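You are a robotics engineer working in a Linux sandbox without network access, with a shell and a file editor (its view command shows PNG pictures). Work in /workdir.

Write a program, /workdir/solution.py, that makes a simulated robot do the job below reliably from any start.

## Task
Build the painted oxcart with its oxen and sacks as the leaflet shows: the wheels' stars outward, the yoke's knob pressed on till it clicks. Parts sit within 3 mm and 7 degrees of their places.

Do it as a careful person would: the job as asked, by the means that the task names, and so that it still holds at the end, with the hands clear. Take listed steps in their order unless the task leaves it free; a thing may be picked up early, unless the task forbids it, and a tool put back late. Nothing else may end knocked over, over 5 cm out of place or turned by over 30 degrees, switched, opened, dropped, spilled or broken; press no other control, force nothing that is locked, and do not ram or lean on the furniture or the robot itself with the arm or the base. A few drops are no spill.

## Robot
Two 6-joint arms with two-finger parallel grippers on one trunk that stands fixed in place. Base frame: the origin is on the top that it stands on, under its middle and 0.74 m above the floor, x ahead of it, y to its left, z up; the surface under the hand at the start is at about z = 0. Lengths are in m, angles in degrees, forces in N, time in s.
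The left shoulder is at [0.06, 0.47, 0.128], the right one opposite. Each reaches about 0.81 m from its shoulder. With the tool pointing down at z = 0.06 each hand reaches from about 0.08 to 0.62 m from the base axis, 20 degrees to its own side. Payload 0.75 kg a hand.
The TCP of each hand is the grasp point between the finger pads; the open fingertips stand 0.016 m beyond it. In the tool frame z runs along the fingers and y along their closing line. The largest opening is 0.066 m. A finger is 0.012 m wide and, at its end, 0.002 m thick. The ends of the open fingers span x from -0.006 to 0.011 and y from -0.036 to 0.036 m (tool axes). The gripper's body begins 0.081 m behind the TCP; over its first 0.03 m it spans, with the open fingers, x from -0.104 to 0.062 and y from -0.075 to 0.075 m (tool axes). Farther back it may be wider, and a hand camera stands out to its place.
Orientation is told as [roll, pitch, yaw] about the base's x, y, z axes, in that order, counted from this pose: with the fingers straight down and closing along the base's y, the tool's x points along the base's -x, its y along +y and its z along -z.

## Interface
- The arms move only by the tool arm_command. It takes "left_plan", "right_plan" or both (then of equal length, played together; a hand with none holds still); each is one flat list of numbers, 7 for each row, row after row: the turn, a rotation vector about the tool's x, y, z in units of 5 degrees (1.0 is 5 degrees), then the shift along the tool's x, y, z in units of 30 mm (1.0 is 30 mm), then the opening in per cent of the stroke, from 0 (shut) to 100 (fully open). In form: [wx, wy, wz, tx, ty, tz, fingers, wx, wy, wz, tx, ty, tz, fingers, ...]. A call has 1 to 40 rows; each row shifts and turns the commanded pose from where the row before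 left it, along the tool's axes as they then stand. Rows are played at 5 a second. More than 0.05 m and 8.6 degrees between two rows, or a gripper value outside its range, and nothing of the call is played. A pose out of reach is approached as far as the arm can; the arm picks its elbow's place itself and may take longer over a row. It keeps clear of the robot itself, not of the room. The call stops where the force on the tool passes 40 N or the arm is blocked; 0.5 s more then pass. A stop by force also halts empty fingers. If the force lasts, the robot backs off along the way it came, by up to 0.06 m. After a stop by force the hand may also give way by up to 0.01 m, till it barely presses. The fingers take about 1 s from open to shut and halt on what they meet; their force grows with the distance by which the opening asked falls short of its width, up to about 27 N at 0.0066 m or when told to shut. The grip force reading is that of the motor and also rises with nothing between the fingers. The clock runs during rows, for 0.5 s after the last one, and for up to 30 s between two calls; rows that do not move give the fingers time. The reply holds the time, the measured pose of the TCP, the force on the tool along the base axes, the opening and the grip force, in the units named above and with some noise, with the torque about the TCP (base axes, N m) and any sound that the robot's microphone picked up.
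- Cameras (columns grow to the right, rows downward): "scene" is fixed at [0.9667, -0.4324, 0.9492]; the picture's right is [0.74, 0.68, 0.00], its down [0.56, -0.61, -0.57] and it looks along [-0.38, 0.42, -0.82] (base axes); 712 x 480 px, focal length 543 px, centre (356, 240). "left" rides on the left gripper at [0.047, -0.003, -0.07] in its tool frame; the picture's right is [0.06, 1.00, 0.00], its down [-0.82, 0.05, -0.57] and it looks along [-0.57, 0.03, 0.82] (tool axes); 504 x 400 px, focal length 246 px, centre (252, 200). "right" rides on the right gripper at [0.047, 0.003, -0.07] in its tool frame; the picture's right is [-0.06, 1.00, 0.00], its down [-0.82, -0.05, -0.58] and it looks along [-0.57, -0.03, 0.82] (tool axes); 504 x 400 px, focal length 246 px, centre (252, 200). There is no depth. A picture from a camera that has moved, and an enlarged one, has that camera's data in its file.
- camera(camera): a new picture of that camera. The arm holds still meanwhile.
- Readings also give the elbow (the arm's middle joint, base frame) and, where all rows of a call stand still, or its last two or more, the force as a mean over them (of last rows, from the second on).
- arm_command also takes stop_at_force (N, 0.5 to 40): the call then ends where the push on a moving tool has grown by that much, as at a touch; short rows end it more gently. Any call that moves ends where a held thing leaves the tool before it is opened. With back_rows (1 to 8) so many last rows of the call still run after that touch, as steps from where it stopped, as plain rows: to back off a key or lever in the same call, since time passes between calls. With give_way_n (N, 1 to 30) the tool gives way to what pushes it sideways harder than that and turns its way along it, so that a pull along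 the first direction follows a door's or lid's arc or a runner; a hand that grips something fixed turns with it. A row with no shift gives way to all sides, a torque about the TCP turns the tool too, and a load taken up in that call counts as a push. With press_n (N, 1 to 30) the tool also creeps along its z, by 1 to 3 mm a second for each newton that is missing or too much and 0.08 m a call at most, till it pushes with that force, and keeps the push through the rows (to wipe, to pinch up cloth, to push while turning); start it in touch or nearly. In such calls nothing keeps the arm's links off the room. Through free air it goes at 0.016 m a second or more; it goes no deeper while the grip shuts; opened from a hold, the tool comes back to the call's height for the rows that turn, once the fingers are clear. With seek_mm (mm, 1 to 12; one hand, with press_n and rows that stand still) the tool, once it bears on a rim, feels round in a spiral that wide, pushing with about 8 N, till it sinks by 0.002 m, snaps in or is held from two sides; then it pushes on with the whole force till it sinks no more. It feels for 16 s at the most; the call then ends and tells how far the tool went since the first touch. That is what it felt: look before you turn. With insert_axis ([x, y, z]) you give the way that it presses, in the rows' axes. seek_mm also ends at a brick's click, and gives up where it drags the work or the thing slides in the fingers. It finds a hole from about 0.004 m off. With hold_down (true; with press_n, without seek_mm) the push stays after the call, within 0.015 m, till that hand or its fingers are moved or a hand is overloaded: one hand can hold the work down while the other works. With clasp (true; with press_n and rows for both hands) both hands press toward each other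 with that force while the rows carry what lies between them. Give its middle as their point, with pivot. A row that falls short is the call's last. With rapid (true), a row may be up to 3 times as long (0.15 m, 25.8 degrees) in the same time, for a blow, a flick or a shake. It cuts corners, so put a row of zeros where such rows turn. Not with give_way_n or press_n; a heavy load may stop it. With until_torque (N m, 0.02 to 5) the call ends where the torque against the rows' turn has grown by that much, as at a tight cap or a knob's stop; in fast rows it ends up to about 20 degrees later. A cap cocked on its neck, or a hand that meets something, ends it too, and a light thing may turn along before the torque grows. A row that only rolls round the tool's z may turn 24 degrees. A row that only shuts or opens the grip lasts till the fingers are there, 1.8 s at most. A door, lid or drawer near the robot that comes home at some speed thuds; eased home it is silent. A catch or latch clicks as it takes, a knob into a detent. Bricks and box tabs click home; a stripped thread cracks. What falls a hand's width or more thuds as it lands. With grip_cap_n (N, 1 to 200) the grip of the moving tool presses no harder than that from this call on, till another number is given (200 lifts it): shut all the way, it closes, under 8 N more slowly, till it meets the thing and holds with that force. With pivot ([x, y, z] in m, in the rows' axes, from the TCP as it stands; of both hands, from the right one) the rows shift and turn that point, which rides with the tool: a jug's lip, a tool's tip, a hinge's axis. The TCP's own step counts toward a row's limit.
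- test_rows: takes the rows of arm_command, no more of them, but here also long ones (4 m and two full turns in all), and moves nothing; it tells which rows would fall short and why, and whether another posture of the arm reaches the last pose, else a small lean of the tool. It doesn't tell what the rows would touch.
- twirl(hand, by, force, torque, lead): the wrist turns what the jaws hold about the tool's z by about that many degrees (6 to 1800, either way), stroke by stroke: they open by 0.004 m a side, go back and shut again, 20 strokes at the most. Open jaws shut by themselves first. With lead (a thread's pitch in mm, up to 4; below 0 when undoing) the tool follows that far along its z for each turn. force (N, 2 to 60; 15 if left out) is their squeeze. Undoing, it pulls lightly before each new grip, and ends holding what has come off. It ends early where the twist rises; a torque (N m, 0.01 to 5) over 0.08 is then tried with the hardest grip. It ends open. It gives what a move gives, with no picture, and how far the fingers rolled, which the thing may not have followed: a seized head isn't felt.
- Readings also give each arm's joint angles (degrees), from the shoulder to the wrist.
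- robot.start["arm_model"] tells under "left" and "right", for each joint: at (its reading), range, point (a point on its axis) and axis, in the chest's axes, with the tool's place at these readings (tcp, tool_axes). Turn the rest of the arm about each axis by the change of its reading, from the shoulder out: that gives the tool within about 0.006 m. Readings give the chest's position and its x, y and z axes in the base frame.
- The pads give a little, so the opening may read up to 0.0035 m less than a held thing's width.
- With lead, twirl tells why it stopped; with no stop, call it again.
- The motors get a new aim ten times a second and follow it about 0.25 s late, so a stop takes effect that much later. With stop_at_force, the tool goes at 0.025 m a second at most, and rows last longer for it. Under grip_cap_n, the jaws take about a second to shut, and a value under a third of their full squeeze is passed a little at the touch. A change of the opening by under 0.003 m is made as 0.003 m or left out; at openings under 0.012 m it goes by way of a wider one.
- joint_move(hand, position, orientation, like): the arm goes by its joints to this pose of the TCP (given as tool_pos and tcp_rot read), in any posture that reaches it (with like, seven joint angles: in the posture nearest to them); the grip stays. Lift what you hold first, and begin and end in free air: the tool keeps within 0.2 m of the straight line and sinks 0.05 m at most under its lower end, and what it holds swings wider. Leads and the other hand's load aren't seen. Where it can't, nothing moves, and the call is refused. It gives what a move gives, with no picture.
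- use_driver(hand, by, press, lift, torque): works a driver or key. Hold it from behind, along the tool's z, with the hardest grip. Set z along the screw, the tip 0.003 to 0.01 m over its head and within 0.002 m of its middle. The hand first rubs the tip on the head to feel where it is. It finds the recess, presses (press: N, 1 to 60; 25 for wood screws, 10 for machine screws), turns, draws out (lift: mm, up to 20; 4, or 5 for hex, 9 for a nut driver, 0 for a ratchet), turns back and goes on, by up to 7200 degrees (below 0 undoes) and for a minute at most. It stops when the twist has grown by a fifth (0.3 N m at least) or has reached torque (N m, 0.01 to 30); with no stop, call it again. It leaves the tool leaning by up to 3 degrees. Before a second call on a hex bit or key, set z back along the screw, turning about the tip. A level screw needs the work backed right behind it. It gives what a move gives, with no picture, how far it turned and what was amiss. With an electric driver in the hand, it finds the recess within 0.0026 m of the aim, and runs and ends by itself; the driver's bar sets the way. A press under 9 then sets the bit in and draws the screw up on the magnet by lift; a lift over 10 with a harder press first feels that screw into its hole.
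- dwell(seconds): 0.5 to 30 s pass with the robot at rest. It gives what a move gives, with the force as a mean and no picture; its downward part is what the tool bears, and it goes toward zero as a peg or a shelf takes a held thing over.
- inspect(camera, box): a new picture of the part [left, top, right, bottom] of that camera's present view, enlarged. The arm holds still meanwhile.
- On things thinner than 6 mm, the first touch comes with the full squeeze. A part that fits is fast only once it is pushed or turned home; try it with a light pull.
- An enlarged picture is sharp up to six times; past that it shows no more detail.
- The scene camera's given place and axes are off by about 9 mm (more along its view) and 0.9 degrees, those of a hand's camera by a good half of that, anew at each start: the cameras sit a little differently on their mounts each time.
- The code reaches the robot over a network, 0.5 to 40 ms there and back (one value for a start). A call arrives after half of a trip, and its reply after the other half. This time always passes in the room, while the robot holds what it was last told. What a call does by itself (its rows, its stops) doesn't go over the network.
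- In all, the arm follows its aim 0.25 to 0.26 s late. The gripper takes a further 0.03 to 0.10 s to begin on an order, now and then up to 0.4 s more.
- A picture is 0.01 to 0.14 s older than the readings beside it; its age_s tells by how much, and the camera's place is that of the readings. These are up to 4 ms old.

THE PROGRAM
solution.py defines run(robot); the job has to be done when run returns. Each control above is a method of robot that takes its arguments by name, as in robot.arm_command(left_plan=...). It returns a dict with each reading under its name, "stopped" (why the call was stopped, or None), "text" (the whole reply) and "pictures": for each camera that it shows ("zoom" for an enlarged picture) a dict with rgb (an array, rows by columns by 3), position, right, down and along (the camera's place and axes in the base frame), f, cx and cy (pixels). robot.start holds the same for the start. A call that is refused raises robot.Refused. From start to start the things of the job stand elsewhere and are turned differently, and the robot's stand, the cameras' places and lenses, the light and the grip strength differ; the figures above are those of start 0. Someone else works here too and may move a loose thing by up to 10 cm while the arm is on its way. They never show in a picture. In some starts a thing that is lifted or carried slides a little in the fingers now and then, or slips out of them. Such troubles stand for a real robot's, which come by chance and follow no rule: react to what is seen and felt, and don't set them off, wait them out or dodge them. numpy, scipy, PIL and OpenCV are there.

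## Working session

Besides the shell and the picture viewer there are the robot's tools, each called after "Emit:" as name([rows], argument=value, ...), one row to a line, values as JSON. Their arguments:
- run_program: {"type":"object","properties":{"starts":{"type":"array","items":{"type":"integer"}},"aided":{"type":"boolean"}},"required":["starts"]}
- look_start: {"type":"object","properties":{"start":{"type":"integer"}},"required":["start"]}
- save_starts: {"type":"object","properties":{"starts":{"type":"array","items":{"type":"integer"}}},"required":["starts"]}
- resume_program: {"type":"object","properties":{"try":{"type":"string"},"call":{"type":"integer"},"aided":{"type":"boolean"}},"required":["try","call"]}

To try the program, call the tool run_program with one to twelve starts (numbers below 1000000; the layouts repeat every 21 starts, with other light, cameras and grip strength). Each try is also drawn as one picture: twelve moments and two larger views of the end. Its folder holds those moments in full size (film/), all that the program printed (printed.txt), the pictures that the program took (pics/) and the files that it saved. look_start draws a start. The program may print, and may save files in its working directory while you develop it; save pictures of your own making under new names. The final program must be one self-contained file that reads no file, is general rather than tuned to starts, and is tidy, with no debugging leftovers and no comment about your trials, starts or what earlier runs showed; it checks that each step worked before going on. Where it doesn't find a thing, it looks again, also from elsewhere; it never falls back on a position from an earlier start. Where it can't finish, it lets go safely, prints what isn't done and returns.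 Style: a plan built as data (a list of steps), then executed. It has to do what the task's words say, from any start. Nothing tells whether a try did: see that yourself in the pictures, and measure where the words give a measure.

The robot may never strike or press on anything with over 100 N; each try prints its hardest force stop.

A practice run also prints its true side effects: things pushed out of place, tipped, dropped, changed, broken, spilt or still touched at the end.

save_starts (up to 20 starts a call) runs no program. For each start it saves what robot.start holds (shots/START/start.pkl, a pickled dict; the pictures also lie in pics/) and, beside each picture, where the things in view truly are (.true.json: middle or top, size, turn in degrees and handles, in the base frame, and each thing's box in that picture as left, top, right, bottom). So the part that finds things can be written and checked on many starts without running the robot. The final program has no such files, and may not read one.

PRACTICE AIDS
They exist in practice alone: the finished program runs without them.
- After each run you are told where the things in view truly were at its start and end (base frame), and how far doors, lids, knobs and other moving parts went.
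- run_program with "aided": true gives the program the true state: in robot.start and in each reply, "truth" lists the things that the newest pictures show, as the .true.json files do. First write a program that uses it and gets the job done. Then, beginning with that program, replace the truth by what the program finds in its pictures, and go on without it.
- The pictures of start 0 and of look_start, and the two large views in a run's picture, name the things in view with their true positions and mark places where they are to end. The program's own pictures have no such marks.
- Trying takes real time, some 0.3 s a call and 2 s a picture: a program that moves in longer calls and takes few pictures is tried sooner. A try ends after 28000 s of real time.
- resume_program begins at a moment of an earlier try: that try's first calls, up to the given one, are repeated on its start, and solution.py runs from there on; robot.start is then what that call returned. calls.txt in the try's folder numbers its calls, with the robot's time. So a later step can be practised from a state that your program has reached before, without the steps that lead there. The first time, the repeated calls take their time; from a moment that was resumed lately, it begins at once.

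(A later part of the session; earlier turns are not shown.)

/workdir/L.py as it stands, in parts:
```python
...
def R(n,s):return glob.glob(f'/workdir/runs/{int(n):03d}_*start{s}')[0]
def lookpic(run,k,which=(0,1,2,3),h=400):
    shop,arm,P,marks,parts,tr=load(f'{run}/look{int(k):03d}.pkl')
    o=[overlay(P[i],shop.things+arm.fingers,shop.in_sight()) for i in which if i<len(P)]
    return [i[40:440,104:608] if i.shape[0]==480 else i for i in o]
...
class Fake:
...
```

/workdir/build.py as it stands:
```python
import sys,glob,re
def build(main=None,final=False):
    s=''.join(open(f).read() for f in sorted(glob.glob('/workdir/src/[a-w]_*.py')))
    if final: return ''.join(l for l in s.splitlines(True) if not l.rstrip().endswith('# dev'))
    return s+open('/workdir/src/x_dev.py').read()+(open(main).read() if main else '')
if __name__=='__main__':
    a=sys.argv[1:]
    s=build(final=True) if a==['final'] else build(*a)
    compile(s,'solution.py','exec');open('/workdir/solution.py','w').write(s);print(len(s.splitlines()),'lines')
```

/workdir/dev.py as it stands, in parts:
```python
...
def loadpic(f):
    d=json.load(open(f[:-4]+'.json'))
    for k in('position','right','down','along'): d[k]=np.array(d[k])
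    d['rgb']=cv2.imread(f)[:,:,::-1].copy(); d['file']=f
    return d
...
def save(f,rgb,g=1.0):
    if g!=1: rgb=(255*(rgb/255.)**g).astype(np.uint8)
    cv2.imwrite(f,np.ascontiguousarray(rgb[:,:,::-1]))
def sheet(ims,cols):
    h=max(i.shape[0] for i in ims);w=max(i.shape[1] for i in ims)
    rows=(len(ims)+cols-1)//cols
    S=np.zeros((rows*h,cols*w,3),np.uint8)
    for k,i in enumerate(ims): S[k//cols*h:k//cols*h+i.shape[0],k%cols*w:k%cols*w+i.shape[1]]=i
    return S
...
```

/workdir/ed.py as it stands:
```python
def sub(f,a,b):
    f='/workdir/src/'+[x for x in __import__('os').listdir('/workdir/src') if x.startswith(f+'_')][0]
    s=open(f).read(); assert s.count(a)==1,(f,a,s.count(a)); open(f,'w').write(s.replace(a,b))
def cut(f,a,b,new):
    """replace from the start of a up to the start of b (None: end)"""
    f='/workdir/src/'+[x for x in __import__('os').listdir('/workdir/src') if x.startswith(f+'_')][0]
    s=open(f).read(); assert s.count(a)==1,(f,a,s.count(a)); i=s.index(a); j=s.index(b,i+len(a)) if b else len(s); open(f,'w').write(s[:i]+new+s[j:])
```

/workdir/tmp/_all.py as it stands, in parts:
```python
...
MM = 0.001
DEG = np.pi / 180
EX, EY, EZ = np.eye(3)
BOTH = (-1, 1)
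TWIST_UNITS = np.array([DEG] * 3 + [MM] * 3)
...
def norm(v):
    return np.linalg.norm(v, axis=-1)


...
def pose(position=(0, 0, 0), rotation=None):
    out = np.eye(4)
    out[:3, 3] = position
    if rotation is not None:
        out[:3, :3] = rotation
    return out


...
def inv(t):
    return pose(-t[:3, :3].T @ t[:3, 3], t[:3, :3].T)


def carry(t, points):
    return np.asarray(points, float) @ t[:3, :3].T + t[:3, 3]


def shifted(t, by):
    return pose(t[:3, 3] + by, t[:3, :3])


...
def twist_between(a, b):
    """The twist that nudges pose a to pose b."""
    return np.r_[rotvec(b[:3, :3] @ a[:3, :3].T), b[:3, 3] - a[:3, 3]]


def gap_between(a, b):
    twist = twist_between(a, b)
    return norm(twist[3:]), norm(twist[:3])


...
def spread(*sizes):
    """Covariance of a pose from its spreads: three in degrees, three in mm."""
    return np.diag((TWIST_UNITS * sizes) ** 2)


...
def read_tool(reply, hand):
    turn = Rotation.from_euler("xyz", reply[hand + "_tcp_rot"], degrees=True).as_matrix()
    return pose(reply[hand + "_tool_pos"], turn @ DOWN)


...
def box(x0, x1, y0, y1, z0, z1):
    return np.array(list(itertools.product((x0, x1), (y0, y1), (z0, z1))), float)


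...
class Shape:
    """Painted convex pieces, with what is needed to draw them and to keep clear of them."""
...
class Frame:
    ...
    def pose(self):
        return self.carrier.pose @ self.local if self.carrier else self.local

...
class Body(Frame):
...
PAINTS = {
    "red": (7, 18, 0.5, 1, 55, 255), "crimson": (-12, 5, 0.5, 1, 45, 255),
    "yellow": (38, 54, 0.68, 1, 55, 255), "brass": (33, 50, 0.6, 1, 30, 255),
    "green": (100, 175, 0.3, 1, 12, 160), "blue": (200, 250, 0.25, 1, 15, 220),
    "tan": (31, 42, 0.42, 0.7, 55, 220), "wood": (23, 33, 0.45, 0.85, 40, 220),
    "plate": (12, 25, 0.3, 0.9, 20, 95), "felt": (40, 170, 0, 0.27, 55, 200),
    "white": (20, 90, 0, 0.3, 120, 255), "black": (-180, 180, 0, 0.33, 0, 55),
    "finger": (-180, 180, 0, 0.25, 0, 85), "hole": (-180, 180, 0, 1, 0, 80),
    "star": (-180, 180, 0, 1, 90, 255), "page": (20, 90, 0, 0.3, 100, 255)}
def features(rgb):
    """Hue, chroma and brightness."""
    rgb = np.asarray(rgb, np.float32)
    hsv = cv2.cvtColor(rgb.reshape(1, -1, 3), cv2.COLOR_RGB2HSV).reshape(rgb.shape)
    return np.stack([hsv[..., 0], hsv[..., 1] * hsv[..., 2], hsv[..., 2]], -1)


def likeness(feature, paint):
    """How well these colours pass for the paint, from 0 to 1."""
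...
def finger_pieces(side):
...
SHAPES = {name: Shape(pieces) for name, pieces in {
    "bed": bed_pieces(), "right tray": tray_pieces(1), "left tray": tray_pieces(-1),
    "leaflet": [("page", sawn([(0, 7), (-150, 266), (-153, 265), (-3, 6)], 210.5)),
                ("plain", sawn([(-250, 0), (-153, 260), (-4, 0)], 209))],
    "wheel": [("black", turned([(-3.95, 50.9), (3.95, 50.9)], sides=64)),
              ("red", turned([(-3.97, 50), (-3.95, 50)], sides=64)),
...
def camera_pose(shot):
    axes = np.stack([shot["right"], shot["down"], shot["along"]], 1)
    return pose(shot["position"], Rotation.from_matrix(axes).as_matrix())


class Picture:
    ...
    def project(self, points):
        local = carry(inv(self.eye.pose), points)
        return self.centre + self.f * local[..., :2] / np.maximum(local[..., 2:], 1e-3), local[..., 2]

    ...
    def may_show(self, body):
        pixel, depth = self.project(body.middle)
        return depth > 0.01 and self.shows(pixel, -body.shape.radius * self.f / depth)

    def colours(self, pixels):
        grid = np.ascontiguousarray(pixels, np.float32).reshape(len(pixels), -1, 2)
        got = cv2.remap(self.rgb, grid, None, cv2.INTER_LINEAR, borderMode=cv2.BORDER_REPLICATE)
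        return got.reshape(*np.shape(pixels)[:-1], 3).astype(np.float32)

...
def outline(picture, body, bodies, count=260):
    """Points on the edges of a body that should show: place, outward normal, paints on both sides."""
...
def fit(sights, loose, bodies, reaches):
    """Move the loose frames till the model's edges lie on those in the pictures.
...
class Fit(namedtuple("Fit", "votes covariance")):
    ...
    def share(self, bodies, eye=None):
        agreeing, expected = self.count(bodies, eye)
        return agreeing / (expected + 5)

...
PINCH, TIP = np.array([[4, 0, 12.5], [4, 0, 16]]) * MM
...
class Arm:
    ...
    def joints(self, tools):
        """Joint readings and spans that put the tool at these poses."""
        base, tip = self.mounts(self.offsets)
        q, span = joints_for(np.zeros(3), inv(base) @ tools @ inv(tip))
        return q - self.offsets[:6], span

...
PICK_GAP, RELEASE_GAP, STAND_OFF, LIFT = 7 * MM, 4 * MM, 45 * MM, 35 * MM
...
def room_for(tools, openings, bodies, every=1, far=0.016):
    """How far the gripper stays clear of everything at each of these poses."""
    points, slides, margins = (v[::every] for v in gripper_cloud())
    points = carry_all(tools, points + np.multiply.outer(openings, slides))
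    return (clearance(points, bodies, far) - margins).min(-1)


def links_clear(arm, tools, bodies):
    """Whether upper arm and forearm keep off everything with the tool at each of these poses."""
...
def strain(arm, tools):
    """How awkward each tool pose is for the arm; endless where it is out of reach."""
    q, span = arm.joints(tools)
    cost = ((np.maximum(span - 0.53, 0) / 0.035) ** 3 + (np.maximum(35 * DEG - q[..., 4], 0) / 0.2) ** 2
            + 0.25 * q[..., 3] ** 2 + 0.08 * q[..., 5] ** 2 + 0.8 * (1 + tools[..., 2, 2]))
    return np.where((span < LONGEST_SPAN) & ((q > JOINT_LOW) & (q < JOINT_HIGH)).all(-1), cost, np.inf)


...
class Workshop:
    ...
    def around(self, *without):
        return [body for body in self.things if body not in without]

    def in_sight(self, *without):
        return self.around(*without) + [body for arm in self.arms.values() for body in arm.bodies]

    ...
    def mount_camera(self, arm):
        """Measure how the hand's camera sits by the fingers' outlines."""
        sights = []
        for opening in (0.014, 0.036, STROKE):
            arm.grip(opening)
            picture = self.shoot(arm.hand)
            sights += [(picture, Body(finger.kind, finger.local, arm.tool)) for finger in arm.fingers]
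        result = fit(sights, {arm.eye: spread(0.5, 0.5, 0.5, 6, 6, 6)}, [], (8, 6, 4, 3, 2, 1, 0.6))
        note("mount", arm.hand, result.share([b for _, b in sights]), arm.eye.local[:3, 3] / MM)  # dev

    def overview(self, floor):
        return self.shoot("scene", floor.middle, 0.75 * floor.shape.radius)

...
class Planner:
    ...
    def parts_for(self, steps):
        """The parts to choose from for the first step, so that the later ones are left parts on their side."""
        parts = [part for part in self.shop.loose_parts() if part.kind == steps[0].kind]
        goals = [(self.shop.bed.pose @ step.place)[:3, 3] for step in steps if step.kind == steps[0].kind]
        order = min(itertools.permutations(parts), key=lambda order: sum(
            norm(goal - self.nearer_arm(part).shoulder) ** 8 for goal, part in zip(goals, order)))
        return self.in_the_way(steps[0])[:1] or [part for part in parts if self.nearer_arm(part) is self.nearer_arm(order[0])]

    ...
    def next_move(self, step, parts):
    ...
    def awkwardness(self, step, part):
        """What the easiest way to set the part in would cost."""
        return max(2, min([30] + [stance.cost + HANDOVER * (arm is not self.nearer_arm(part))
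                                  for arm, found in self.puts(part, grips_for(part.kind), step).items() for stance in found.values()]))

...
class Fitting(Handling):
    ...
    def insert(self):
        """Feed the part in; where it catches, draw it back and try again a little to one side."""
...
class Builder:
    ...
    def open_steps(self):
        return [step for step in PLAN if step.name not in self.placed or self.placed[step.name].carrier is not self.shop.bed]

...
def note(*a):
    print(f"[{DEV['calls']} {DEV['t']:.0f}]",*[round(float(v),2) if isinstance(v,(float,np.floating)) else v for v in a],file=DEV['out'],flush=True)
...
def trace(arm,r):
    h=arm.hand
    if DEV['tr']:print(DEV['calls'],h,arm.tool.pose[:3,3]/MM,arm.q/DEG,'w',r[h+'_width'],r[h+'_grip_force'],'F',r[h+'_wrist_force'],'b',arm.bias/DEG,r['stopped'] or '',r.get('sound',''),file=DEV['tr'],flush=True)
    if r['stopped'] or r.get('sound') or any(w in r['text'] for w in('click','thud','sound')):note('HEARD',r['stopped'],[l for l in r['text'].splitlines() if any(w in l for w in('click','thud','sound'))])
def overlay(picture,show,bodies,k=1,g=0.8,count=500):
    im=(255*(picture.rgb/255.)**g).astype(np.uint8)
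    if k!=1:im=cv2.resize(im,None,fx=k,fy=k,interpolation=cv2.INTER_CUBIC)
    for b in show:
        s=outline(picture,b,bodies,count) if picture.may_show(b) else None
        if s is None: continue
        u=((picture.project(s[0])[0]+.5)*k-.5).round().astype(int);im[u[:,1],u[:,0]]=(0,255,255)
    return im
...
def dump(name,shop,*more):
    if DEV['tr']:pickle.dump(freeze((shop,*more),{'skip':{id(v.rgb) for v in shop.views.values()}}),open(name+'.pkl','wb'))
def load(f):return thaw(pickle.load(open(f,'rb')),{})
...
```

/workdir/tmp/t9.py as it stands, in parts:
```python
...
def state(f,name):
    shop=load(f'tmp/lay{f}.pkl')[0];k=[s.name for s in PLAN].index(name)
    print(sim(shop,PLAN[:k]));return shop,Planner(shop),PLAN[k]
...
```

```bash
cd /workdir && cat > tmp/mount.py <<'E'
from L import *
import re
def cases(pat='runs/01[2345]_*'):
    for d in sorted(glob.glob(pat)):
        f=(glob.glob(d+'/state.pkl')+glob.glob(d+'/end.pkl')+glob.glob(d+'/look*.pkl'))[0]
        shop=load(f)[0]
        tr={int(l.split()[0]):float(l.split(' w ')[1].split()[0]) for l in open(d+'/trace.txt')}
        for l in open(d+'/out.txt'):
            m=re.match(r'\[(\d+) \d+\] mount (\w+) ([\d.]+)',l)
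            if not m:continue
            c,h=int(m[1]),m[2];arm=shop.arms[h]
            fs=sorted(glob.glob(d+f'/pics/???_{h}.png'))[1:4]
            yield d,h,float(m[3]),arm,[(loadpic(f),tr[c-5+2*i]) for i,f in enumerate(fs)]
def nominal(h):
    st=Fake(0).start
    return inv(read_tool(st,h))@camera_pose(st['pictures'][h])
if __name__=='__main__':
    ims=[]
    for d,h,sh,arm,shots in cases():
        old=arm.eye.local;P=[Picture(s,arm.eye) for s,w in shots]
        sights=[(p,Body(f.kind,pose(EY*s*w/2),arm.tool)) for p,(_,w) in zip(P,shots) for s,f in zip(BOTH,arm.fingers)]
        res=[]
        for off in [(0,0,0)]+[s*k*e for e,k in zip(np.eye(3),(6,6,11)) for s in BOTH]:
            arm.eye.local=nominal(h)@pose(np.array(off)*MM)
            r=fit(sights,{arm.eye:spread(.5,.5,.5,6,6,6)},[],(8,6,4,3,2,1,.6))
            res.append((r.share([b for _,b in sights]),arm.eye.local))
        best=max(res,key=lambda t:t[0]);arm.eye.local=best[1]
        dd=twist_between(old,best[1])/TWIST_UNITS
        if best[0]<.84 or norm(dd[3:])>.5:print(d[5:],h,sh,np.array([r[0] for r in res]),dd)
        if best[0]<.76 or sh<.6:ims.append(overlay(P[1],[b for p,b in sights if p is P[1]],[])[100:])
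    save('tmp/m1.png',sheet(ims[:6],3))
E
time ./py tmp/mount.py
```

```text
012_start1 right 0.54 [0.66 0.64 0.54 0.53 0.64 0.54 0.64] [ 0.   -0.05 -0.02 -0.45 -0.   -3.15]
012_start11 right 0.78 [0.78 0.78 0.78 0.78 0.78 0.78 0.77] [-0.02  0.01 -0.02 -0.01 -0.05 -0.02]
012_start2 left 0.79 [0.8  0.79 0.79 0.78 0.79 0.8  0.79] [ 0.    0.02  0.   -0.01  0.   -0.04]
012_start2 right 0.81 [0.81 0.8  0.8  0.64 0.8  0.81 0.81] [ 0.   -0.   -0.    0.01 -0.   -0.01]
012_start3 right 0.76 [0.76 0.76 0.76 0.64 0.76 0.76 0.77] [ 0.   -0.02  0.01  0.02  0.02  0.06]
012_start7 right 0.83 [0.83 0.83 0.12 0.6  0.83 0.83 0.83] [ 0.   -0.01  0.01  0.01  0.02  0.02]
012_start8 right 0.59 [0.6  0.12 0.61 0.59 0.67 0.61 0.6 ] [ 0.05 -0.    0.12 -0.26  0.24 -1.74]
012_start9 right 0.73 [0.73 0.73 0.72 0.72 0.73 0.73 0.73] [-0.    0.01  0.   -0.01  0.   -0.03]
013_start12 right 0.78 [0.78 0.78 0.78 0.61 0.78 0.78 0.78] [ 0.01  0.    0.02 -0.    0.03 -0.  ]
013_start16 right 0.72 [0.72 0.72 0.72 0.61 0.72 0.71 0.72] [ 0.02  0.01  0.03 -0.02  0.06  0.  ]
014_start1 right 0.54 [0.53 0.63 0.53 0.54 0.63 0.54 0.64] [-0.02 -0.06 -0.1  -0.49 -0.12 -3.47]
015_start1 right 0.54 [0.54 0.65 0.54 0.54 0.64 0.54 0.64] [-0.   -0.06 -0.04 -0.43 -0.03 -3.12]
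015_start7 right 0.84 [0.83 0.83 0.14 0.84 0.83 0.83 0.84] [-0.   -0.02  0.01  0.02  0.01  0.03]
real	0m45.478s
user	0m45.159s
sys	0m0.168s
```

View /workdir/tmp/m1.png

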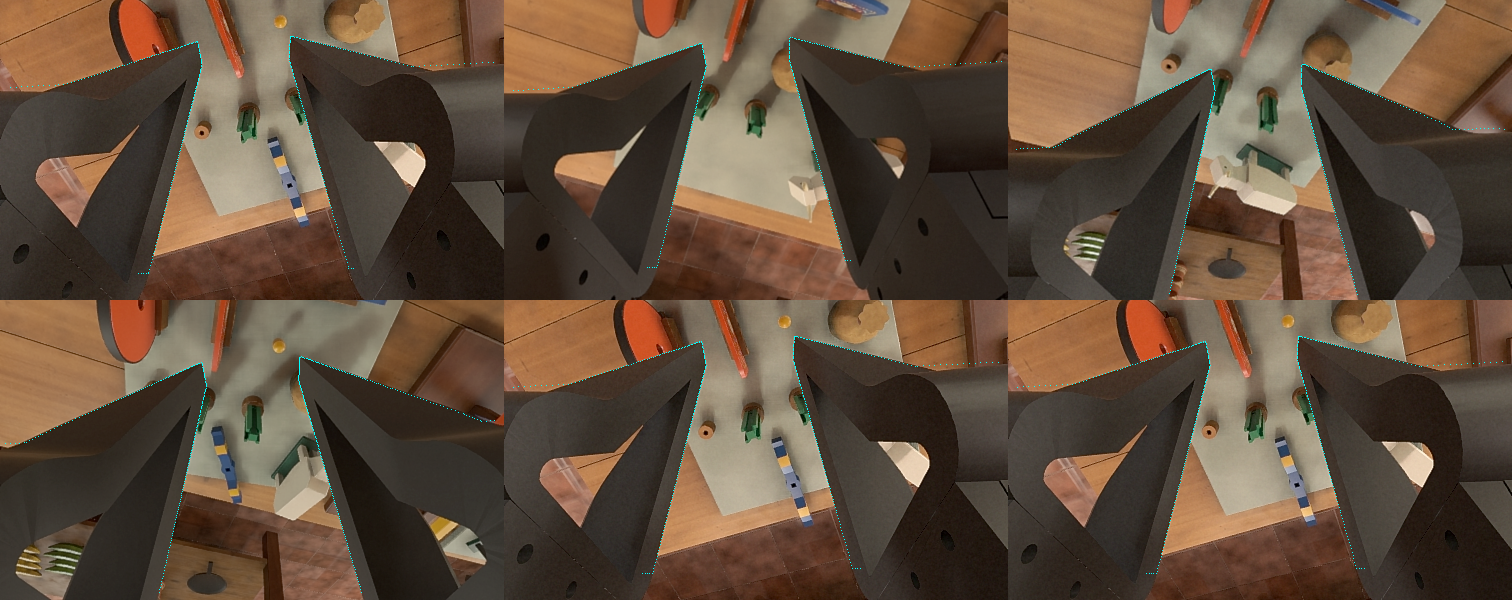

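```bash
cd /workdir && cat > tmp/q.py <<'E'
import sys;sys.path.insert(0,'tmp')
from mount import *
for s in BOTH:
    p=finger_pieces(s);SHAPES[f'finger {s}']=Shape([p[0],('robot',p[1][1]),p[2],('robot',box(-26.5,23,s*6.5,s*26,-52,-44))])
D=[];M=[]
for d,h,sh,arm,shots in cases():
    old=arm.eye.local;P=[Picture(s,arm.eye) for s,w in shots]
    sights=[(p,Body(f.kind,pose(EY*s*w/2),arm.tool)) for p,(_,w) in zip(P,shots) for s,f in zip(BOTH,arm.fingers)]
    arm.eye.local=nominal(h)
    r=fit(sights,{arm.eye:spread(.5,.5,.5,6,6,6)},[],(8,6,4,3,2,1,.6))
    dd=twist_between(old,arm.eye.local)/TWIST_UNITS;D.append(dd);M.append(twist_between(nominal(h),arm.eye.local)/TWIST_UNITS)
    tip=(carry(arm.eye.local@inv(old),PINCH)-PINCH)/MM
    if sh<.87:print(d[5:],h,sh,round(r.share([b for _,b in sights]),2),'tip',tip,'mount',M[-1],np.sqrt(np.diag(r.covariance[arm.eye]))/TWIST_UNITS)
print(np.median(D,0),np.std(D,0),np.mean(M,0),np.std(M,0))
E
time ./py tmp/q.py
```

```text
012_start1 right 0.54 0.53 tip [-0.18  0.01 -1.17] mount [ 0.03  0.13 -0.13 -3.02  3.14 -3.43] [0.17 0.25 0.24 0.28 0.39 0.61]
012_start10 right 0.86 0.86 tip [-0.  0. -0.] mount [ 0.05  0.14 -0.2  -1.69  0.5   4.79] [0.1  0.15 0.15 0.16 0.24 0.22]
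012_start11 left 0.86 0.92 tip [ 0.02  0.   -0.03] mount [ 0.17  0.2  -0.02  4.55 -0.92 -5.61] [0.11 0.16 0.15 0.18 0.3  0.24]
012_start11 right 0.78 0.87 tip [0.01 0.   0.01] mount [ 0.15  0.29 -0.18  6.94 -2.61 -9.71] [0.12 0.19 0.18 0.22 0.34 0.31]
012_start2 left 0.79 0.8 tip [ 0.    0.   -0.02] mount [ 0.21 -0.1   0.01 -5.97 -0.33  1.59] [0.11 0.17 0.16 0.17 0.25 0.29]
012_start2 right 0.81 0.81 tip [-0.   -0.   -0.01] mount [ 0.09 -0.27  0.2  -4.53 -0.34  3.27] [0.12 0.18 0.16 0.17 0.25 0.26]
012_start3 right 0.76 0.77 tip [-0.01  0.   -0.  ] mount [-0.18 -0.21  0.27  1.6   0.44  1.01] [0.11 0.18 0.16 0.18 0.27 0.28]
012_start6 right 0.86 0.9 tip [ 0.02 -0.   -0.01] mount [ 0.07 -0.33  0.04 -0.88 -3.1  -3.24] [0.11 0.15 0.14 0.16 0.26 0.24]
012_start7 right 0.83 0.87 tip [ 0.01 -0.   -0.  ] mount [ 0.04  0.15  0.08  0.58 -7.24 -2.36] [0.11 0.16 0.16 0.17 0.3  0.24]
012_start8 right 0.59 0.69 tip [-0.23  0.05 -1.78] mount [-0.23  0.09  0.2  -2.04  3.9  -7.5 ] [0.14 0.21 0.18 0.24 0.32 0.35]
012_start9 right 0.73 0.75 tip [ 0.01  0.   -0.03] mount [ 0.28  0.    0.14  6.36  2.62 -0.54] [0.11 0.2  0.19 0.22 0.32 0.32]
013_start12 right 0.78 0.78 tip [0.   0.01 0.  ] mount [ 0.15  0.19  0.17 -0.99 -1.85  2.63] [0.11 0.18 0.15 0.18 0.25 0.27]
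013_start14 left 0.86 0.86 tip [ 0.01 -0.    0.01] mount [-0.14 -0.09  0.06 -2.2   1.37  0.26] [0.11 0.17 0.15 0.17 0.26 0.24]
013_start14 right 0.84 0.84 tip [ 0.01 -0.   -0.01] mount [-0.09  0.29  0.44 -3.45  1.15  3.96] [0.12 0.16 0.16 0.15 0.28 0.24]
013_start15 right 0.86 0.86 tip [-0.01  0.    0.  ] mount [ 0.03 -0.11 -0.29 -1.77 -2.05  4.03] [0.11 0.16 0.14 0.14 0.25 0.23]
013_start16 right 0.72 0.73 tip [-0.01  0.    0.02] mount [0.07 0.28 0.14 0.94 0.93 3.62] [0.1  0.19 0.16 0.18 0.26 0.28]
013_start19 right 0.84 0.85 tip [ 0.01  0.   -0.04] mount [ 0.22  0.2  -0.14  5.    2.12  2.74] [0.12 0.17 0.17 0.19 0.29 0.28]
014_start1 right 0.54 0.53 tip [-0.17 -0.01 -1.09] mount [ 0.03  0.14 -0.11 -2.98  3.18 -3.08] [0.18 0.24 0.24 0.27 0.4  0.59]
014_start10 right 0.86 0.87 tip [-0.  0.  0.] mount [ 0.05  0.14 -0.2  -1.7   0.49  4.78] [0.1  0.15 0.15 0.16 0.23 0.22]
015_start1 right 0.54 0.54 tip [-0.    0.04 -0.09] mount [ 0.04  0.15 -0.05 -2.89  3.26 -2.45] [0.18 0.24 0.24 0.27 0.41 0.57]
015_start7 right 0.84 0.89 tip [ 0.01 -0.    0.  ] mount [ 0.04  0.15  0.06  0.58 -7.26 -2.36] [0.11 0.16 0.15 0.16 0.28 0.23]
[-0.    0.   -0.   -0.   -0.01 -0.01] [0.02 0.03 0.02 0.06 0.05 0.31] [-0.    0.06 -0.04 -0.56 -0.88  1.18] [0.26 0.18 0.26 3.82 3.04 5.51]
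real	0m8.321s
user	0m8.187s
sys	0m0.128s
```

```bash
cd /workdir && cat > tmp/q.py <<'E'
import sys;sys.path.insert(0,'tmp')
from mount import *
C=list(cases('runs/01[23]_*'))
for pf in ((-180,180,0,.25,0,85),(0,60,0,.45,0,95),(0,60,0,.55,0,100)):
  PAINTS['finger']=pf;S=[]
  for d,h,sh,arm,shots in C:
    P=[Picture(s,arm.eye) for s,w in shots]
    sights=[(p,Body(f.kind,pose(EY*s*w/2),arm.tool)) for p,(_,w) in zip(P,shots) for s,f in zip(BOTH,arm.fingers)]
    arm.eye.local=nominal(h)
    r=fit(sights,{arm.eye:spread(.5,.5,.5,6,6,6)},[],(8,6,4,3,2,1,.6));S.append(r.share([b for _,b in sights]))
    if sh<.74:
        F=np.vstack([features(p.colours(p.project(o[0])[0]-2.5*o[1])) for p,b in sights for o in [outline(p,b,[])]])
        print(d[5:],h,sh,round(S[-1],2),twist_between(nominal(h),arm.eye.local)/TWIST_UNITS,*([np.percentile(x,[5,50,75,95]) for x in(F[:,0],F[:,1]/(F[:,2]+8),F[:,2])] if pf[3]==.25 else []))
  print(pf,np.sort(S)[:12],np.mean(S))
E
time ./py tmp/q.py
```

```text
012_start1 right 0.54 0.66 [ 0.04  0.08 -0.15 -3.3   3.15 -5.41] [18.61 25.   28.24 34.29] [0.23 0.34 0.41 0.52] [34. 42. 48. 55.]
012_start8 right 0.59 0.6 [-0.28 -0.07  0.12 -1.62  3.73 -5.89] [21.82 28.42 31.94 35.35] [0.23 0.3  0.4  0.45] [37.65 46.   50.   59.  ]
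012_start9 right 0.73 0.73 [ 0.29 -0.03  0.16  6.4   2.65 -0.48] [21.43 30.   33.75 40.  ] [0.16 0.23 0.38 0.49] [31. 46. 53. 62.]
013_start16 right 0.72 0.72 [0.08 0.31 0.15 0.92 0.94 3.59] [24.   32.31 35.   38.57] [0.19 0.26 0.4  0.49] [34. 44. 49. 58.]
(-180, 180, 0, 0.25, 0, 85) [0.6  0.66 0.72 0.73 0.76 0.78 0.78 0.8  0.81 0.83 0.84 0.84] 0.8672404433727039
012_start1 right 0.54 0.91 [ 0.04  0.12 -0.14 -3.34  3.15 -5.44]
012_start8 right 0.59 0.91 [-0.2   0.01  0.26 -1.96  3.99 -7.22]
012_start9 right 0.73 0.93 [ 0.23  0.33  0.15  6.    2.56 -1.03]
013_start16 right 0.72 0.96 [0.06 0.56 0.23 0.66 1.02 3.25]
(0, 60, 0, 0.45, 0, 95) [0.86 0.87 0.89 0.89 0.9  0.91 0.91 0.91 0.91 0.92 0.93 0.93] 0.9398937469940758
012_start1 right 0.54 0.91 [ 0.03  0.15 -0.13 -3.38  3.17 -5.45]
012_start8 right 0.59 0.89 [-0.18  0.02  0.27 -1.99  4.03 -7.15]
012_start9 right 0.73 0.93 [ 0.27  0.33  0.17  5.97  2.64 -0.94]
013_start16 right 0.72 0.96 [0.09 0.58 0.26 0.63 1.08 3.29]
(0, 60, 0, 0.55, 0, 100) [0.85 0.87 0.88 0.88 0.89 0.89 0.9  0.91 0.91 0.91 0.92 0.92] 0.9302754796236876
real	0m14.580s
user	0m14.374s
sys	0m0.204s
```

```bash
cd /workdir && python3 - <<'E'
from ed import *
sub('b','"finger": (-180, 180, 0, 0.25, 0, 85)','"finger": (-180, 180, 0, 0.45, 0, 90)')
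cut('h','        result = fit(sights, {arm.eye: spread(0.5','    def overview','''        given, tries = arm.eye.local, []
        for ahead in (0, -10 * MM, 10 * MM):
            arm.eye.local = given @ pose(ahead * EZ)
            result = fit(sights, {arm.eye: spread(0.4, 0.4, 0.4, 8, 8, 8)}, [], (8, 6, 4, 3, 2, 1, 0.6))
            tries.append((result.share([finger for _, finger in sights]), arm.eye.local))
        arm.eye.local = max(tries, key=lambda t: t[0])[1]
        note("mount", arm.hand, max(t[0] for t in tries), arm.eye.local[:3, 3] / MM)  # dev

''')
E
cat > tmp/q.py <<'E'
from L import *
for s,c in ((1,1024),(5,859)):
    shop,b=load(R(15,s)+f'/at{c}.pkl');pl=b.planner;st=b.open_steps()
    m=pl.next_move(st[0],pl.parts_for(st));g,t=m.arm,m.receiver.arm
    print(m.cost,g.hand,'give z',m.put.tool[:3,2],'take z',m.receiver.pick.tool[:3,2],gap_between(g.tool.pose,m.put.tool))
    goal=shifted(m.part.pose@m.receiver.grip,m.receiver.pick.way_out*STAND_OFF);bodies=shop.things+g.bodies
    print(' q',t.q/DEG,t.joints(goal)[0]/DEG,g.q/DEG,'room',[(x.kind,room_for(goal[None],t.width,[x],1,.035)*1000,links_clear(t,goal[None],[x])) for x in g.bodies+[m.part]],t.width)
E
./py tmp/q.py
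cat > tmp/paint.py <<'E'
from L import *
S={}
for d in sorted(glob.glob('runs/01[235]_*')):
    fs=sorted(glob.glob(d+'/look*.pkl'))
    for f in fs[::1+len(fs)//40][:40] if '015' in d else fs[1::3]:
        shop,arm,P,marks,parts,tr=load(f)
        for p in P[:2]:
            for b in marks[:3]+parts+[x for x in shop.things if x.kind in('white ox','black ox','sack','knob','yoke')]:
                o=outline(p,b,shop.in_sight(),60) if p.may_show(b) else None
                if o is None or not len(o[0]):continue
                F=features(p.colours(p.project(o[0])[0]-2.5*o[1]))
                for k in set(o[2]):S.setdefault(k,{}).setdefault((d[5:],'scene' if p.eye is shop.scene else arm.hand),[]).append(F[o[2]==k])
pickle.dump(S,open('tmp/paint.pkl','wb'))
E
time ./py tmp/paint.py; cat > tmp/q2.py <<'E'
from L import *
S=pickle.load(open('tmp/paint.pkl','rb'))
for k,v in S.items():
    r=sorted((np.mean(likeness(F,k)>.4),n,np.median(F[:,0]),np.median(F[:,1]/(F[:,2]+8)),np.median(F[:,2])) for n,F in ((n,np.vstack(F)) for n,F in v.items()) if len(F)>60)
    if r:print(k,PAINTS[k],'med %.2f'%np.median([x[0] for x in r]),' | '.join('%.2f %s%s h%.0f s%.2f v%.0f'%(x[0],x[1][0][9:],x[1][1][0],*x[2:]) for x in r[:3]))
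E
./py tmp/q2.py
```

```text
19.528107448142826 left give z [ 0.31 -0.85 -0.43] take z [ 0.45  0.67 -0.58] (np.float64(0.0018764827140620723), np.float64(0.0008952729903727413))
 q [-17.14 -23.18   5.38   1.58 104.86  -2.04] [ 51.05  16.58 -19.55   6.62  37.44 -52.54] [-37.56   6.8   -2.55 -54.23  38.62 -79.73] room [('finger -1', array([17.2]), array([ True])), ('finger 1', array([17.29]), array([ True])), ('palm', array([25.9]), array([ True])), ('lens', array([25.9]), array([ True])), ('link', array([25.9]), array([ True])), ('link', array([25.9]), array([ True])), ('side', array([3.6]), array([ True]))] 0.0129
23.019427171998117 right give z [ 0.82  0.2  -0.54] take z [ 0.3  -0.71 -0.64] (np.float64(0.0027080735736995216), np.float64(0.007336696358359392))
 q [ 15.23 -24.27   4.22  -0.17 105.06  -0.51] [-41.41  18.46 -21.33 -28.33  50.36 -73.03] [ 62.64  18.7  -14.63 -51.88  54.02  14.82] room [('finger -1', array([25.9]), array([ True])), ('finger 1', array([25.9]), array([ True])), ('palm', array([6.99]), array([ True])), ('lens', array([25.9]), array([ True])), ('link', array([25.9]), array([ True])), ('link', array([25.9]), array([ True])), ('gate', array([3.56]), array([ True]))] 0.0129
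yellow (38, 54, 0.68, 1, 55, 255) med 0.83 0.44 1r h35 s0.76 v132 | 0.52 4r h39 s0.64 v158 | 0.55 7r h37 s0.64 v194
blue (200, 250, 0.25, 1, 15, 220) med 0.90 0.46 1r h218 s0.24 v64 | 0.57 5l h217 s0.43 v163 | 0.72 5r h218 s0.43 v88
plate (12, 25, 0.3, 0.9, 20, 95) med 1.00 0.82 4r h19 s0.42 v82 | 0.85 17r h20 s0.40 v82 | 0.89 1r h20 s0.55 v89
red (7, 18, 0.5, 1, 55, 255) med 0.96 0.81 1r h13 s0.71 v126 | 0.82 5l h14 s0.77 v196 | 0.84 4l h12 s0.65 v131
brass (33, 50, 0.6, 1, 30, 255) med 0.94 0.89 1s h39 s0.80 v87 | 0.98 4s h36 s0.75 v60
hole (-180, 180, 0, 1, 0, 80) med 0.99 0.94 17s h13 s0.75 v30 | 0.99 1s h12 s0.83 v70 | 1.00 5s h8 s0.78 v50
wood (23, 33, 0.45, 0.85, 40, 220) med 0.94 0.79 6s h29 s0.60 v71 | 0.84 1r h26 s0.60 v79 | 0.89 17r h28 s0.55 v66
felt (40, 170, 0, 0.27, 55, 200) med 0.98 0.86 1r h39 s0.23 v131 | 0.86 11l h39 s0.24 v101 | 0.89 3l h49 s0.21 v104
green (100, 175, 0.3, 1, 12, 160) med 0.50 0.37 8s h76 s0.38 v46 | 0.39 7r h81 s0.36 v63 | 0.39 5s h77 s0.37 v40
black (-180, 180, 0, 0.33, 0, 55) med 0.77 0.48 10l h38 s0.23 v65 | 0.57 3s h25 s0.42 v30 | 0.58 5r h27 s0.23 v52
crimson (-12, 5, 0.5, 1, 45, 255) med 0.83 0.45 17s h10 s0.51 v106 | 0.50 1r h9 s0.67 v79 | 0.61 1l h6 s0.66 v108
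tan (31, 42, 0.42, 0.7, 55, 220) med 0.95 0.62 4r h33 s0.50 v80 | 0.68 1l h33 s0.54 v110 | 0.68 7r h33 s0.52 v72
white (20, 90, 0, 0.3, 120, 255) med 0.94 0.63 17r h40 s0.18 v140 | 0.72 1r h33 s0.27 v139 | 0.77 4l h35 s0.24 v138
real	0m8.728s
user	0m8.581s
sys	0m0.128s
```

```bash
cd /workdir && awk -F'[][ ]' '$2>=810 && $2<=830' runs/015_start5/out.txt | grep -v "  feed" | cut -c1-170;  awk -F'[][ ]' '$2>=1101 && $2<=1290' runs/015_start17/out.txt | grep -v -E "  feed|look" | cut -c1-170; cat > tmp/q.py <<'E'
from L import *
for s,c0,c in ((5,810,830),(17,1258,1278),(17,1258,1294)):
    shop,b=load(R(15,s)+f'/at{c0}.pkl');pl=b.planner;st=b.open_steps()
    m=pl.next_move(st[0],pl.parts_for(st));T0=m.put.tool;print(s,'bed',shop.bed.pose[:2,3],'awk',pl.awkwardness(st[0],m.part),'pick',m.pick.cost,'put',m.put.cost)
    shop,b=load(R(15,s)+f'/at{c}.pkl');arm=shop.arms[m.arm.hand];part=arm.held
    T=T0@inv(m.grip)@inv(part.local)
    for t in (T0,T):print('  ',arm.joints(t)[0]/DEG,arm.joints(t)[1],strain(arm,t),[(x.kind,(room_for(t[None],m.put.opening,[x])*1000).round(1)) for x in shop.around(part) if room_for(t[None],m.put.opening,[x])<.004],[x.kind for x in shop.around(part) if not links_clear(arm,t[None],[x])])
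E
./py tmp/q.py
```

```text
[810 789] STEP GET rear gate  L 4.51 z [ 0.12 -0.86 -0.5 ] x [-0.02  0.5  -0.87]
[814 804] catch up [150.  60. 121.  17. -43. -63. -77. -77. -86.  62.  75.  76. 123.]
[814 804] look98 left dtool [-0.16 -0.01 -0.14 -0.03 -0.93 -0.5 ] share 0.79 0.78 gate 0.48/0.88
[818 807] look99 left dtool [ 0.01  0.02 -0.06  0.26 -0.2  -0.03] share 0.75 0.78 gate 0.54/0.85
[825 814] grasp miss [-0.4   0.06  1.23] width 4.3 4.6
[830 817] catch up [58. 18. 48.  8. 34. 36.  1. 84.  2. 55. -2. 33. 16.]
[830 817] look100 left dtool [-0.04 -0.03 -0.05 -0.01 -0.05  0.04] share 0.73 0.78 gate 0.52/0.62
[830 817] in hand [ -6.78  81.23  -2.89 -18.44   1.43 -54.88]
[830 817] STEP PUT rear gate HAND L 20.76 z [-0.11 -0.88 -0.46] x [-0.33 -0.41  0.85]
[1101 1048] STEP GET yoke  R 3.76 z [ 0.14  0.76 -0.64] x [-0.04 -0.64 -0.77]
[1115 1073] grasp miss [-0.38 -0.52 -0.18] width 12.2 13.0
[1120 1076] in hand [ 5.35 -0.04  0.42 -1.06 -1.99 -0.62]
[1120 1076] STEP PUT yoke  R 3.19 z [ 0.04  0.76 -0.64] x [-0.03 -0.64 -0.77]
[1144 1103] try 1 11.51 [0.01 0.25 0.  ] [10.83 -0.23  1.31] in hand [ -0.49 -10.03  -0.95  -3.39   0.18  -3.51]
[1152 1110] try 2 56.67 [-4.96  3.22  0.01] [ 1.46 -0.66  0.57] in hand [ -0.48 -10.46  -0.86  -3.54   0.18  -3.55]
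[1163 1120] catch up [-33. -48. -29. -52. 172. -39. -13. -41. -53. -46. -25. -28. -52.]
[1163 1120] TROUBLE the yoke can't be set in from this grip
[1169 1125] STEP PUT yoke HAND R 9.51 z [ 0.41  0.6  -0.69] x [ 0.48 -0.78 -0.4 ]
[1188 1152] grasp miss [-1.6  -0.37 -0.25] width 12.2 13.0
[1196 1164] STEP PUT yoke  L 1.79 z [-0.03 -0.86 -0.51] x [ 0.04  0.5  -0.86]
[1230 1197] try 1 11.85 [ 0.71 -0.41 -0.  ] [-3.17  0.01  0.28] in hand [-0.96 -2.4   0.57 -2.25  0.29 -1.  ]
[1246 1210] try 2 0.43 [ 0.35 -0.52 -0.  ] [-0.79 -0.12  0.18] in hand [-1.32 -3.01  0.78 -2.54  0.57 -0.72]
[1254 1216] left at [-0.07 -0.59  0.1   0.37 -0.24  0.36]
[1258 1216] STEP GET knob  L 4.19 z [-0.06 -0.98 -0.17] x [ 0.01  0.17 -0.98]
[1273 1232] grasp miss [ 0.86  0.4  -0.24] width 14.8 15.3
[1278 1236] in hand [-0.17  3.5   0.97  1.    0.13  0.07]
[1278 1236] STEP PUT knob  L 4.41 z [-0.06 -0.99 -0.11] x [-0.01  0.12 -0.99]
[1281 1244] track bed [0.69 0.78] [-0.21 -1.04  0.25]
[1281 1244] catch up [ 41.  18.  23.  -6.  14. -22.  -6.   2.   4.  -2.  31.   0.  17.]
[1289 1249] catch up [36. 18. 26. 27. 27. 16. 12. 15. 40.  6. 12. 22. 19.]
[1289 1249] TROUBLE the knob can't be set in from this grip
5 bed [0.42 0.02] awk 3.007282308855964 pick 2.823527852936678 put 3.007282308855964
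   [-28.85  40.47 -28.03 -62.92  54.48  86.92] 0.5468487731552404 0.9984207704850837 [] []
   [ -30.7    93.97  -78.84 -145.62   89.62  129.05] 0.6062529059239397 inf [('bed', array([-62.9])), ('left tray', array([-62.9])), ('right tray', array([-62.9])), ('side', array([-62.9])), ('wheel', array([-62.9])), ('stake', array([-62.9])), ('stake', array([-62.9])), ('side', array([-62.9])), ('gate', array([-62.9])), ('wheel', array([-62.9])), ('stake', array([-62.9])), ('stake', array([-62.9])), ('leaflet', array([-62.9])), ('white ox', array([-62.9])), ('black ox', array([-62.9])), ('yoke', array([-62.9])), ('sack', array([-62.9])), ('sack', array([-62.9])), ('linchpin', array([-62.9])), ('linchpin', array([-62.9])), ('knob', array([-62.9]))] ['bed', 'left tray', 'right tray', 'side', 'wheel', 'stake', 'stake', 'side', 'gate', 'wheel', 'stake', 'stake', 'leaflet', 'white ox', 'black ox', 'yoke', 'sack', 'sack', 'linchpin', 'linchpin', 'knob']
17 bed [0.44 0.01] awk 2 pick 1.5088264975214456 put 2.6815567188444387
   [-24.86  53.1  -32.03 -96.11  61.06 114.35] 0.555134739796136 2.0528321817505875 [('yoke', array([3.])), ('black ox', array([3.8]))] []
   [ -24.61   54.12  -31.64 -100.21   62.69  116.4 ] 0.554294095452265 2.1379474404622307 [('yoke', array([3.9])), ('black ox', array([0.7]))] []
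17 bed [0.44 0.01] awk 2 pick 1.5088264975214456 put 2.6815567188444387
   [-24.85  53.1  -32.02 -96.17  61.09 114.35] 0.5551207764113519 2.0531192889561627 [('yoke', array([3.])), ('black ox', array([3.8]))] []
   [-33.61  63.25 -79.06 -32.9   83.28  59.47] 0.625874832138201 inf [('yoke', array([3.5]))] []
```

```bash
cd /workdir && cat > tmp/q.py <<'E'
from L import *
ims=lookpic(R(15,5),99,[1])+lookpic(R(15,5),100,[0,1])+lookpic(R(15,17),158,[0,1])+lookpic(R(15,17),159,[2])
save('tmp/m1.png',cv2.resize(sheet(ims,3),None,fx=.85,fy=.85,interpolation=cv2.INTER_AREA))
E
./py tmp/q.py; awk '$1>=1273 && $1<=1290' runs/015_start17/trace.txt | cut -c1-150;  awk -F'[][ ]' '$2>=1120 && $2<=1163' runs/015_start17/out.txt | cut -c1-110 | sed 's/  */ /g'
```

```text
1273 left [631.8  452.69  19.72] [  3.7   40.87 -21.34 -14.47  57.75 -73.39] w 0.0148 32.4 F [-3.5, -0.2, 1.9] b [ 0.03 -1.01  0.08 -1.22  0.09  0.21]
1274 left [631.78 452.93  25.23] [  3.73  40.7  -22.17 -14.37  59.07 -73.47] w 0.0148 32.8 F [7.0, 0.6, -4.6] b [ 0.03 -1.01  0.08 -1.22  0.09  0.21] 
1275 left [631.18 453.12  35.98] [  3.75  39.62 -22.32 -14.25  59.97 -73.57] w 0.0148 33.2 F [1.8, -0.1, -6.0] b [ 0.03 -0.88 -0.05 -1.21  0.22  0.23]
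1276 left [632.36 453.55  53.45] [  3.76  38.79 -24.3  -13.94  62.76 -74.1 ] w 0.0148 32.9 F [-1.8, 0.1, -6.7] b [ 0.04 -0.9   0.07 -1.18  0.12  0.29]
1279 left [563.08   9.55 147.63] [-24.64  52.01 -33.52 -98.95  62.22 112.42] w 0.0148 33.1 F [-18.2, 8.3, 1.6] b [ 0.04 -0.82  0.02 -1.09  0.1   0.28]
1282 left [560.15   8.9  143.74] [-24.64  52.16 -34.63 -95.96  62.94 109.09] w 0.0148 33.1 F [-18.9, 8.3, 1.1] b [ 0.03 -0.79 -0.18 -1.09  0.05  0.13]
1283 left [560.23   9.31 139.44] [-24.58  52.64 -34.19 -97.12  63.16 109.94] w 0.0148 32.9 F [5.2, -1.3, 2.2] b [-0.01 -0.78 -0.45 -0.74  0.04 -0.11] 
1284 left [561.94   9.29 135.06] [-24.6   52.89 -33.68 -97.83  62.54 111.14] w 0.0148 33.1 F [4.0, -0.7, 3.1] b [-0.02 -0.82 -0.62 -0.69  0.12 -0.35] 
1285 left [560.08   9.95 131.33] [-24.58  52.98 -33.55 -97.09  62.85 111.12] w 0.0148 32.8 F [3.8, -3.2, 3.8] b [-0.04 -0.84 -0.65 -0.85 -0.01 -0.29] 
1290 left [559.4   10.02 131.1 ] [-24.58  52.94 -33.49 -97.01  62.87 111.11] w 0.0148 33.1 F [10.4, -4.9, -1.8] b [-0.05 -0.85 -0.64 -0.74 -0.03 -0.27
[1120 1076] look141 right dtool [ 0.02 0.1 -0.02 -0.1 -0.18 0.04] share 0.84 0.91 yoke 0.57/0.89
[1120 1076] in hand [ 5.35 -0.04 0.42 -1.06 -1.99 -0.62]
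[1120 1076] STEP PUT yoke R 3.19 z [ 0.04 0.76 -0.64] x [-0.03 -0.64 -0.77]
[1124 1087] look142 right dtool [-0.05 -0.01 -0.06 -0.51 -0.22 -0.46] share 0.83 0.88 yoke 0.65/0.90
[1127 1091] feed 37.22 [-0.22 3.08 0. ] [ 0.59 -0.43 0.37]
[1128 1092] feed 33.09 [-0.5 2.63 0. ] [ 0.49 -0.54 0.37]
[1129 1094] feed 30.04 [0.04 1.08 0. ] [ 0.37 -0.16 0.01]
[1130 1095] feed 19.44 [ 0.52 -0.21 -0. ] [-0.69 0.45 0.14]
[1133 1095] look143 right dtool [ 0. 0.11 0.16 0.35 0.57 -0.21] share 0.82 0.86 yoke 0.65/0.91
[1134 1096] feed 18.63 [ 0.42 0.16 -0. ] [0.09 0.05 0.03]
[1135 1097] feed 19.74 [ 0.5 -0.27 -0. ] [ 0.11 -0.12 -0.17]
[1136 1098] feed 11.07 [ 0.09 -0.63 -0. ] [-0.22 0.4 -0.14]
[1137 1099] feed 10.46 [ 0.1 -0.12 -0. ] [0.31 0.06 0.37]
[1138 1100] feed 6.64 [ 0.52 -0.48 -0. ] [0.42 0.14 0.1 ]
[1139 1101] feed 6.58 [ 0.53 -0.35 -0. ] [ 0.49 -0.04 0.18]
[1140 1102] feed 6.43 [ 0.63 -0.32 -0. ] [ 0.58 -0.11 0.2 ]
[1141 1103] feed 6.33 [ 0.57 -0.24 -0. ] [ 0.58 -0.21 0.27]
[1144 1103] look144 right dtool [ 0.07 0.02 0.02 -0.03 0.18 0.38] share 0.77 0.87 yoke 0.65/0.91
[1144 1103] try 1 11.51 [0.01 0.25 0. ] [10.83 -0.23 1.31] in hand [ -0.49 -10.03 -0.95 -3.39 0.18 -3.5
[1147 1109] feed 45.92 [-2.54 4.46 0.01] [0.48 0.05 0.6 ]
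[1148 1109] feed 54.45 [-3.06 4.95 0.01] [ 0.93 -0.74 1.05]
[1149 1110] feed 57.65 [-3.54 5.36 0.01] [ 1.09 -0.79 0.99]
[1152 1110] look145 right dtool [-0.07 0.1 -0.1 -1.29 -1.1 -1.08] share 0.93 0.87 yoke 0.57/0.96
[1152 1110] try 2 56.67 [-4.96 3.22 0.01] [ 1.46 -0.66 0.57] in hand [ -0.48 -10.46 -0.86 -3.54 0.18 -
[1155 1114] feed 17.06 [0.69 2.86 0. ] [ 0.61 -0.45 0.77]
[1156 1115] feed 16.33 [0.95 2.4 0. ] [ 1.23 -0.36 -0.36]
[1157 1116] feed 10.3 [0.82 2.11 0. ] [ 1.22 0.46 -0.16]
[1158 1118] feed 10.24 [1.28 2.08 0. ] [ 1.12 -1.63 0.25]
[1159 1119] feed 10.05 [1.34 2.19 0. ] [ 1.68 -0.66 0.22]
[1160 1120] feed 9.84 [1.51 2.24 0. ] [ 1.89 -0.69 0.39]
[1163 1120] catch up [-33. -48. -29. -52. 172. -39. -13. -41. -53. -46. -25. -28. -52.]
[1163 1120] look146 right dtool [-0.03 -0.06 0.12 0.82 0.72 0.8 ] share 0.77 0.87 yoke 0.92/0.92
[1163 1120] TROUBLE the yoke can't be set in from this grip
```

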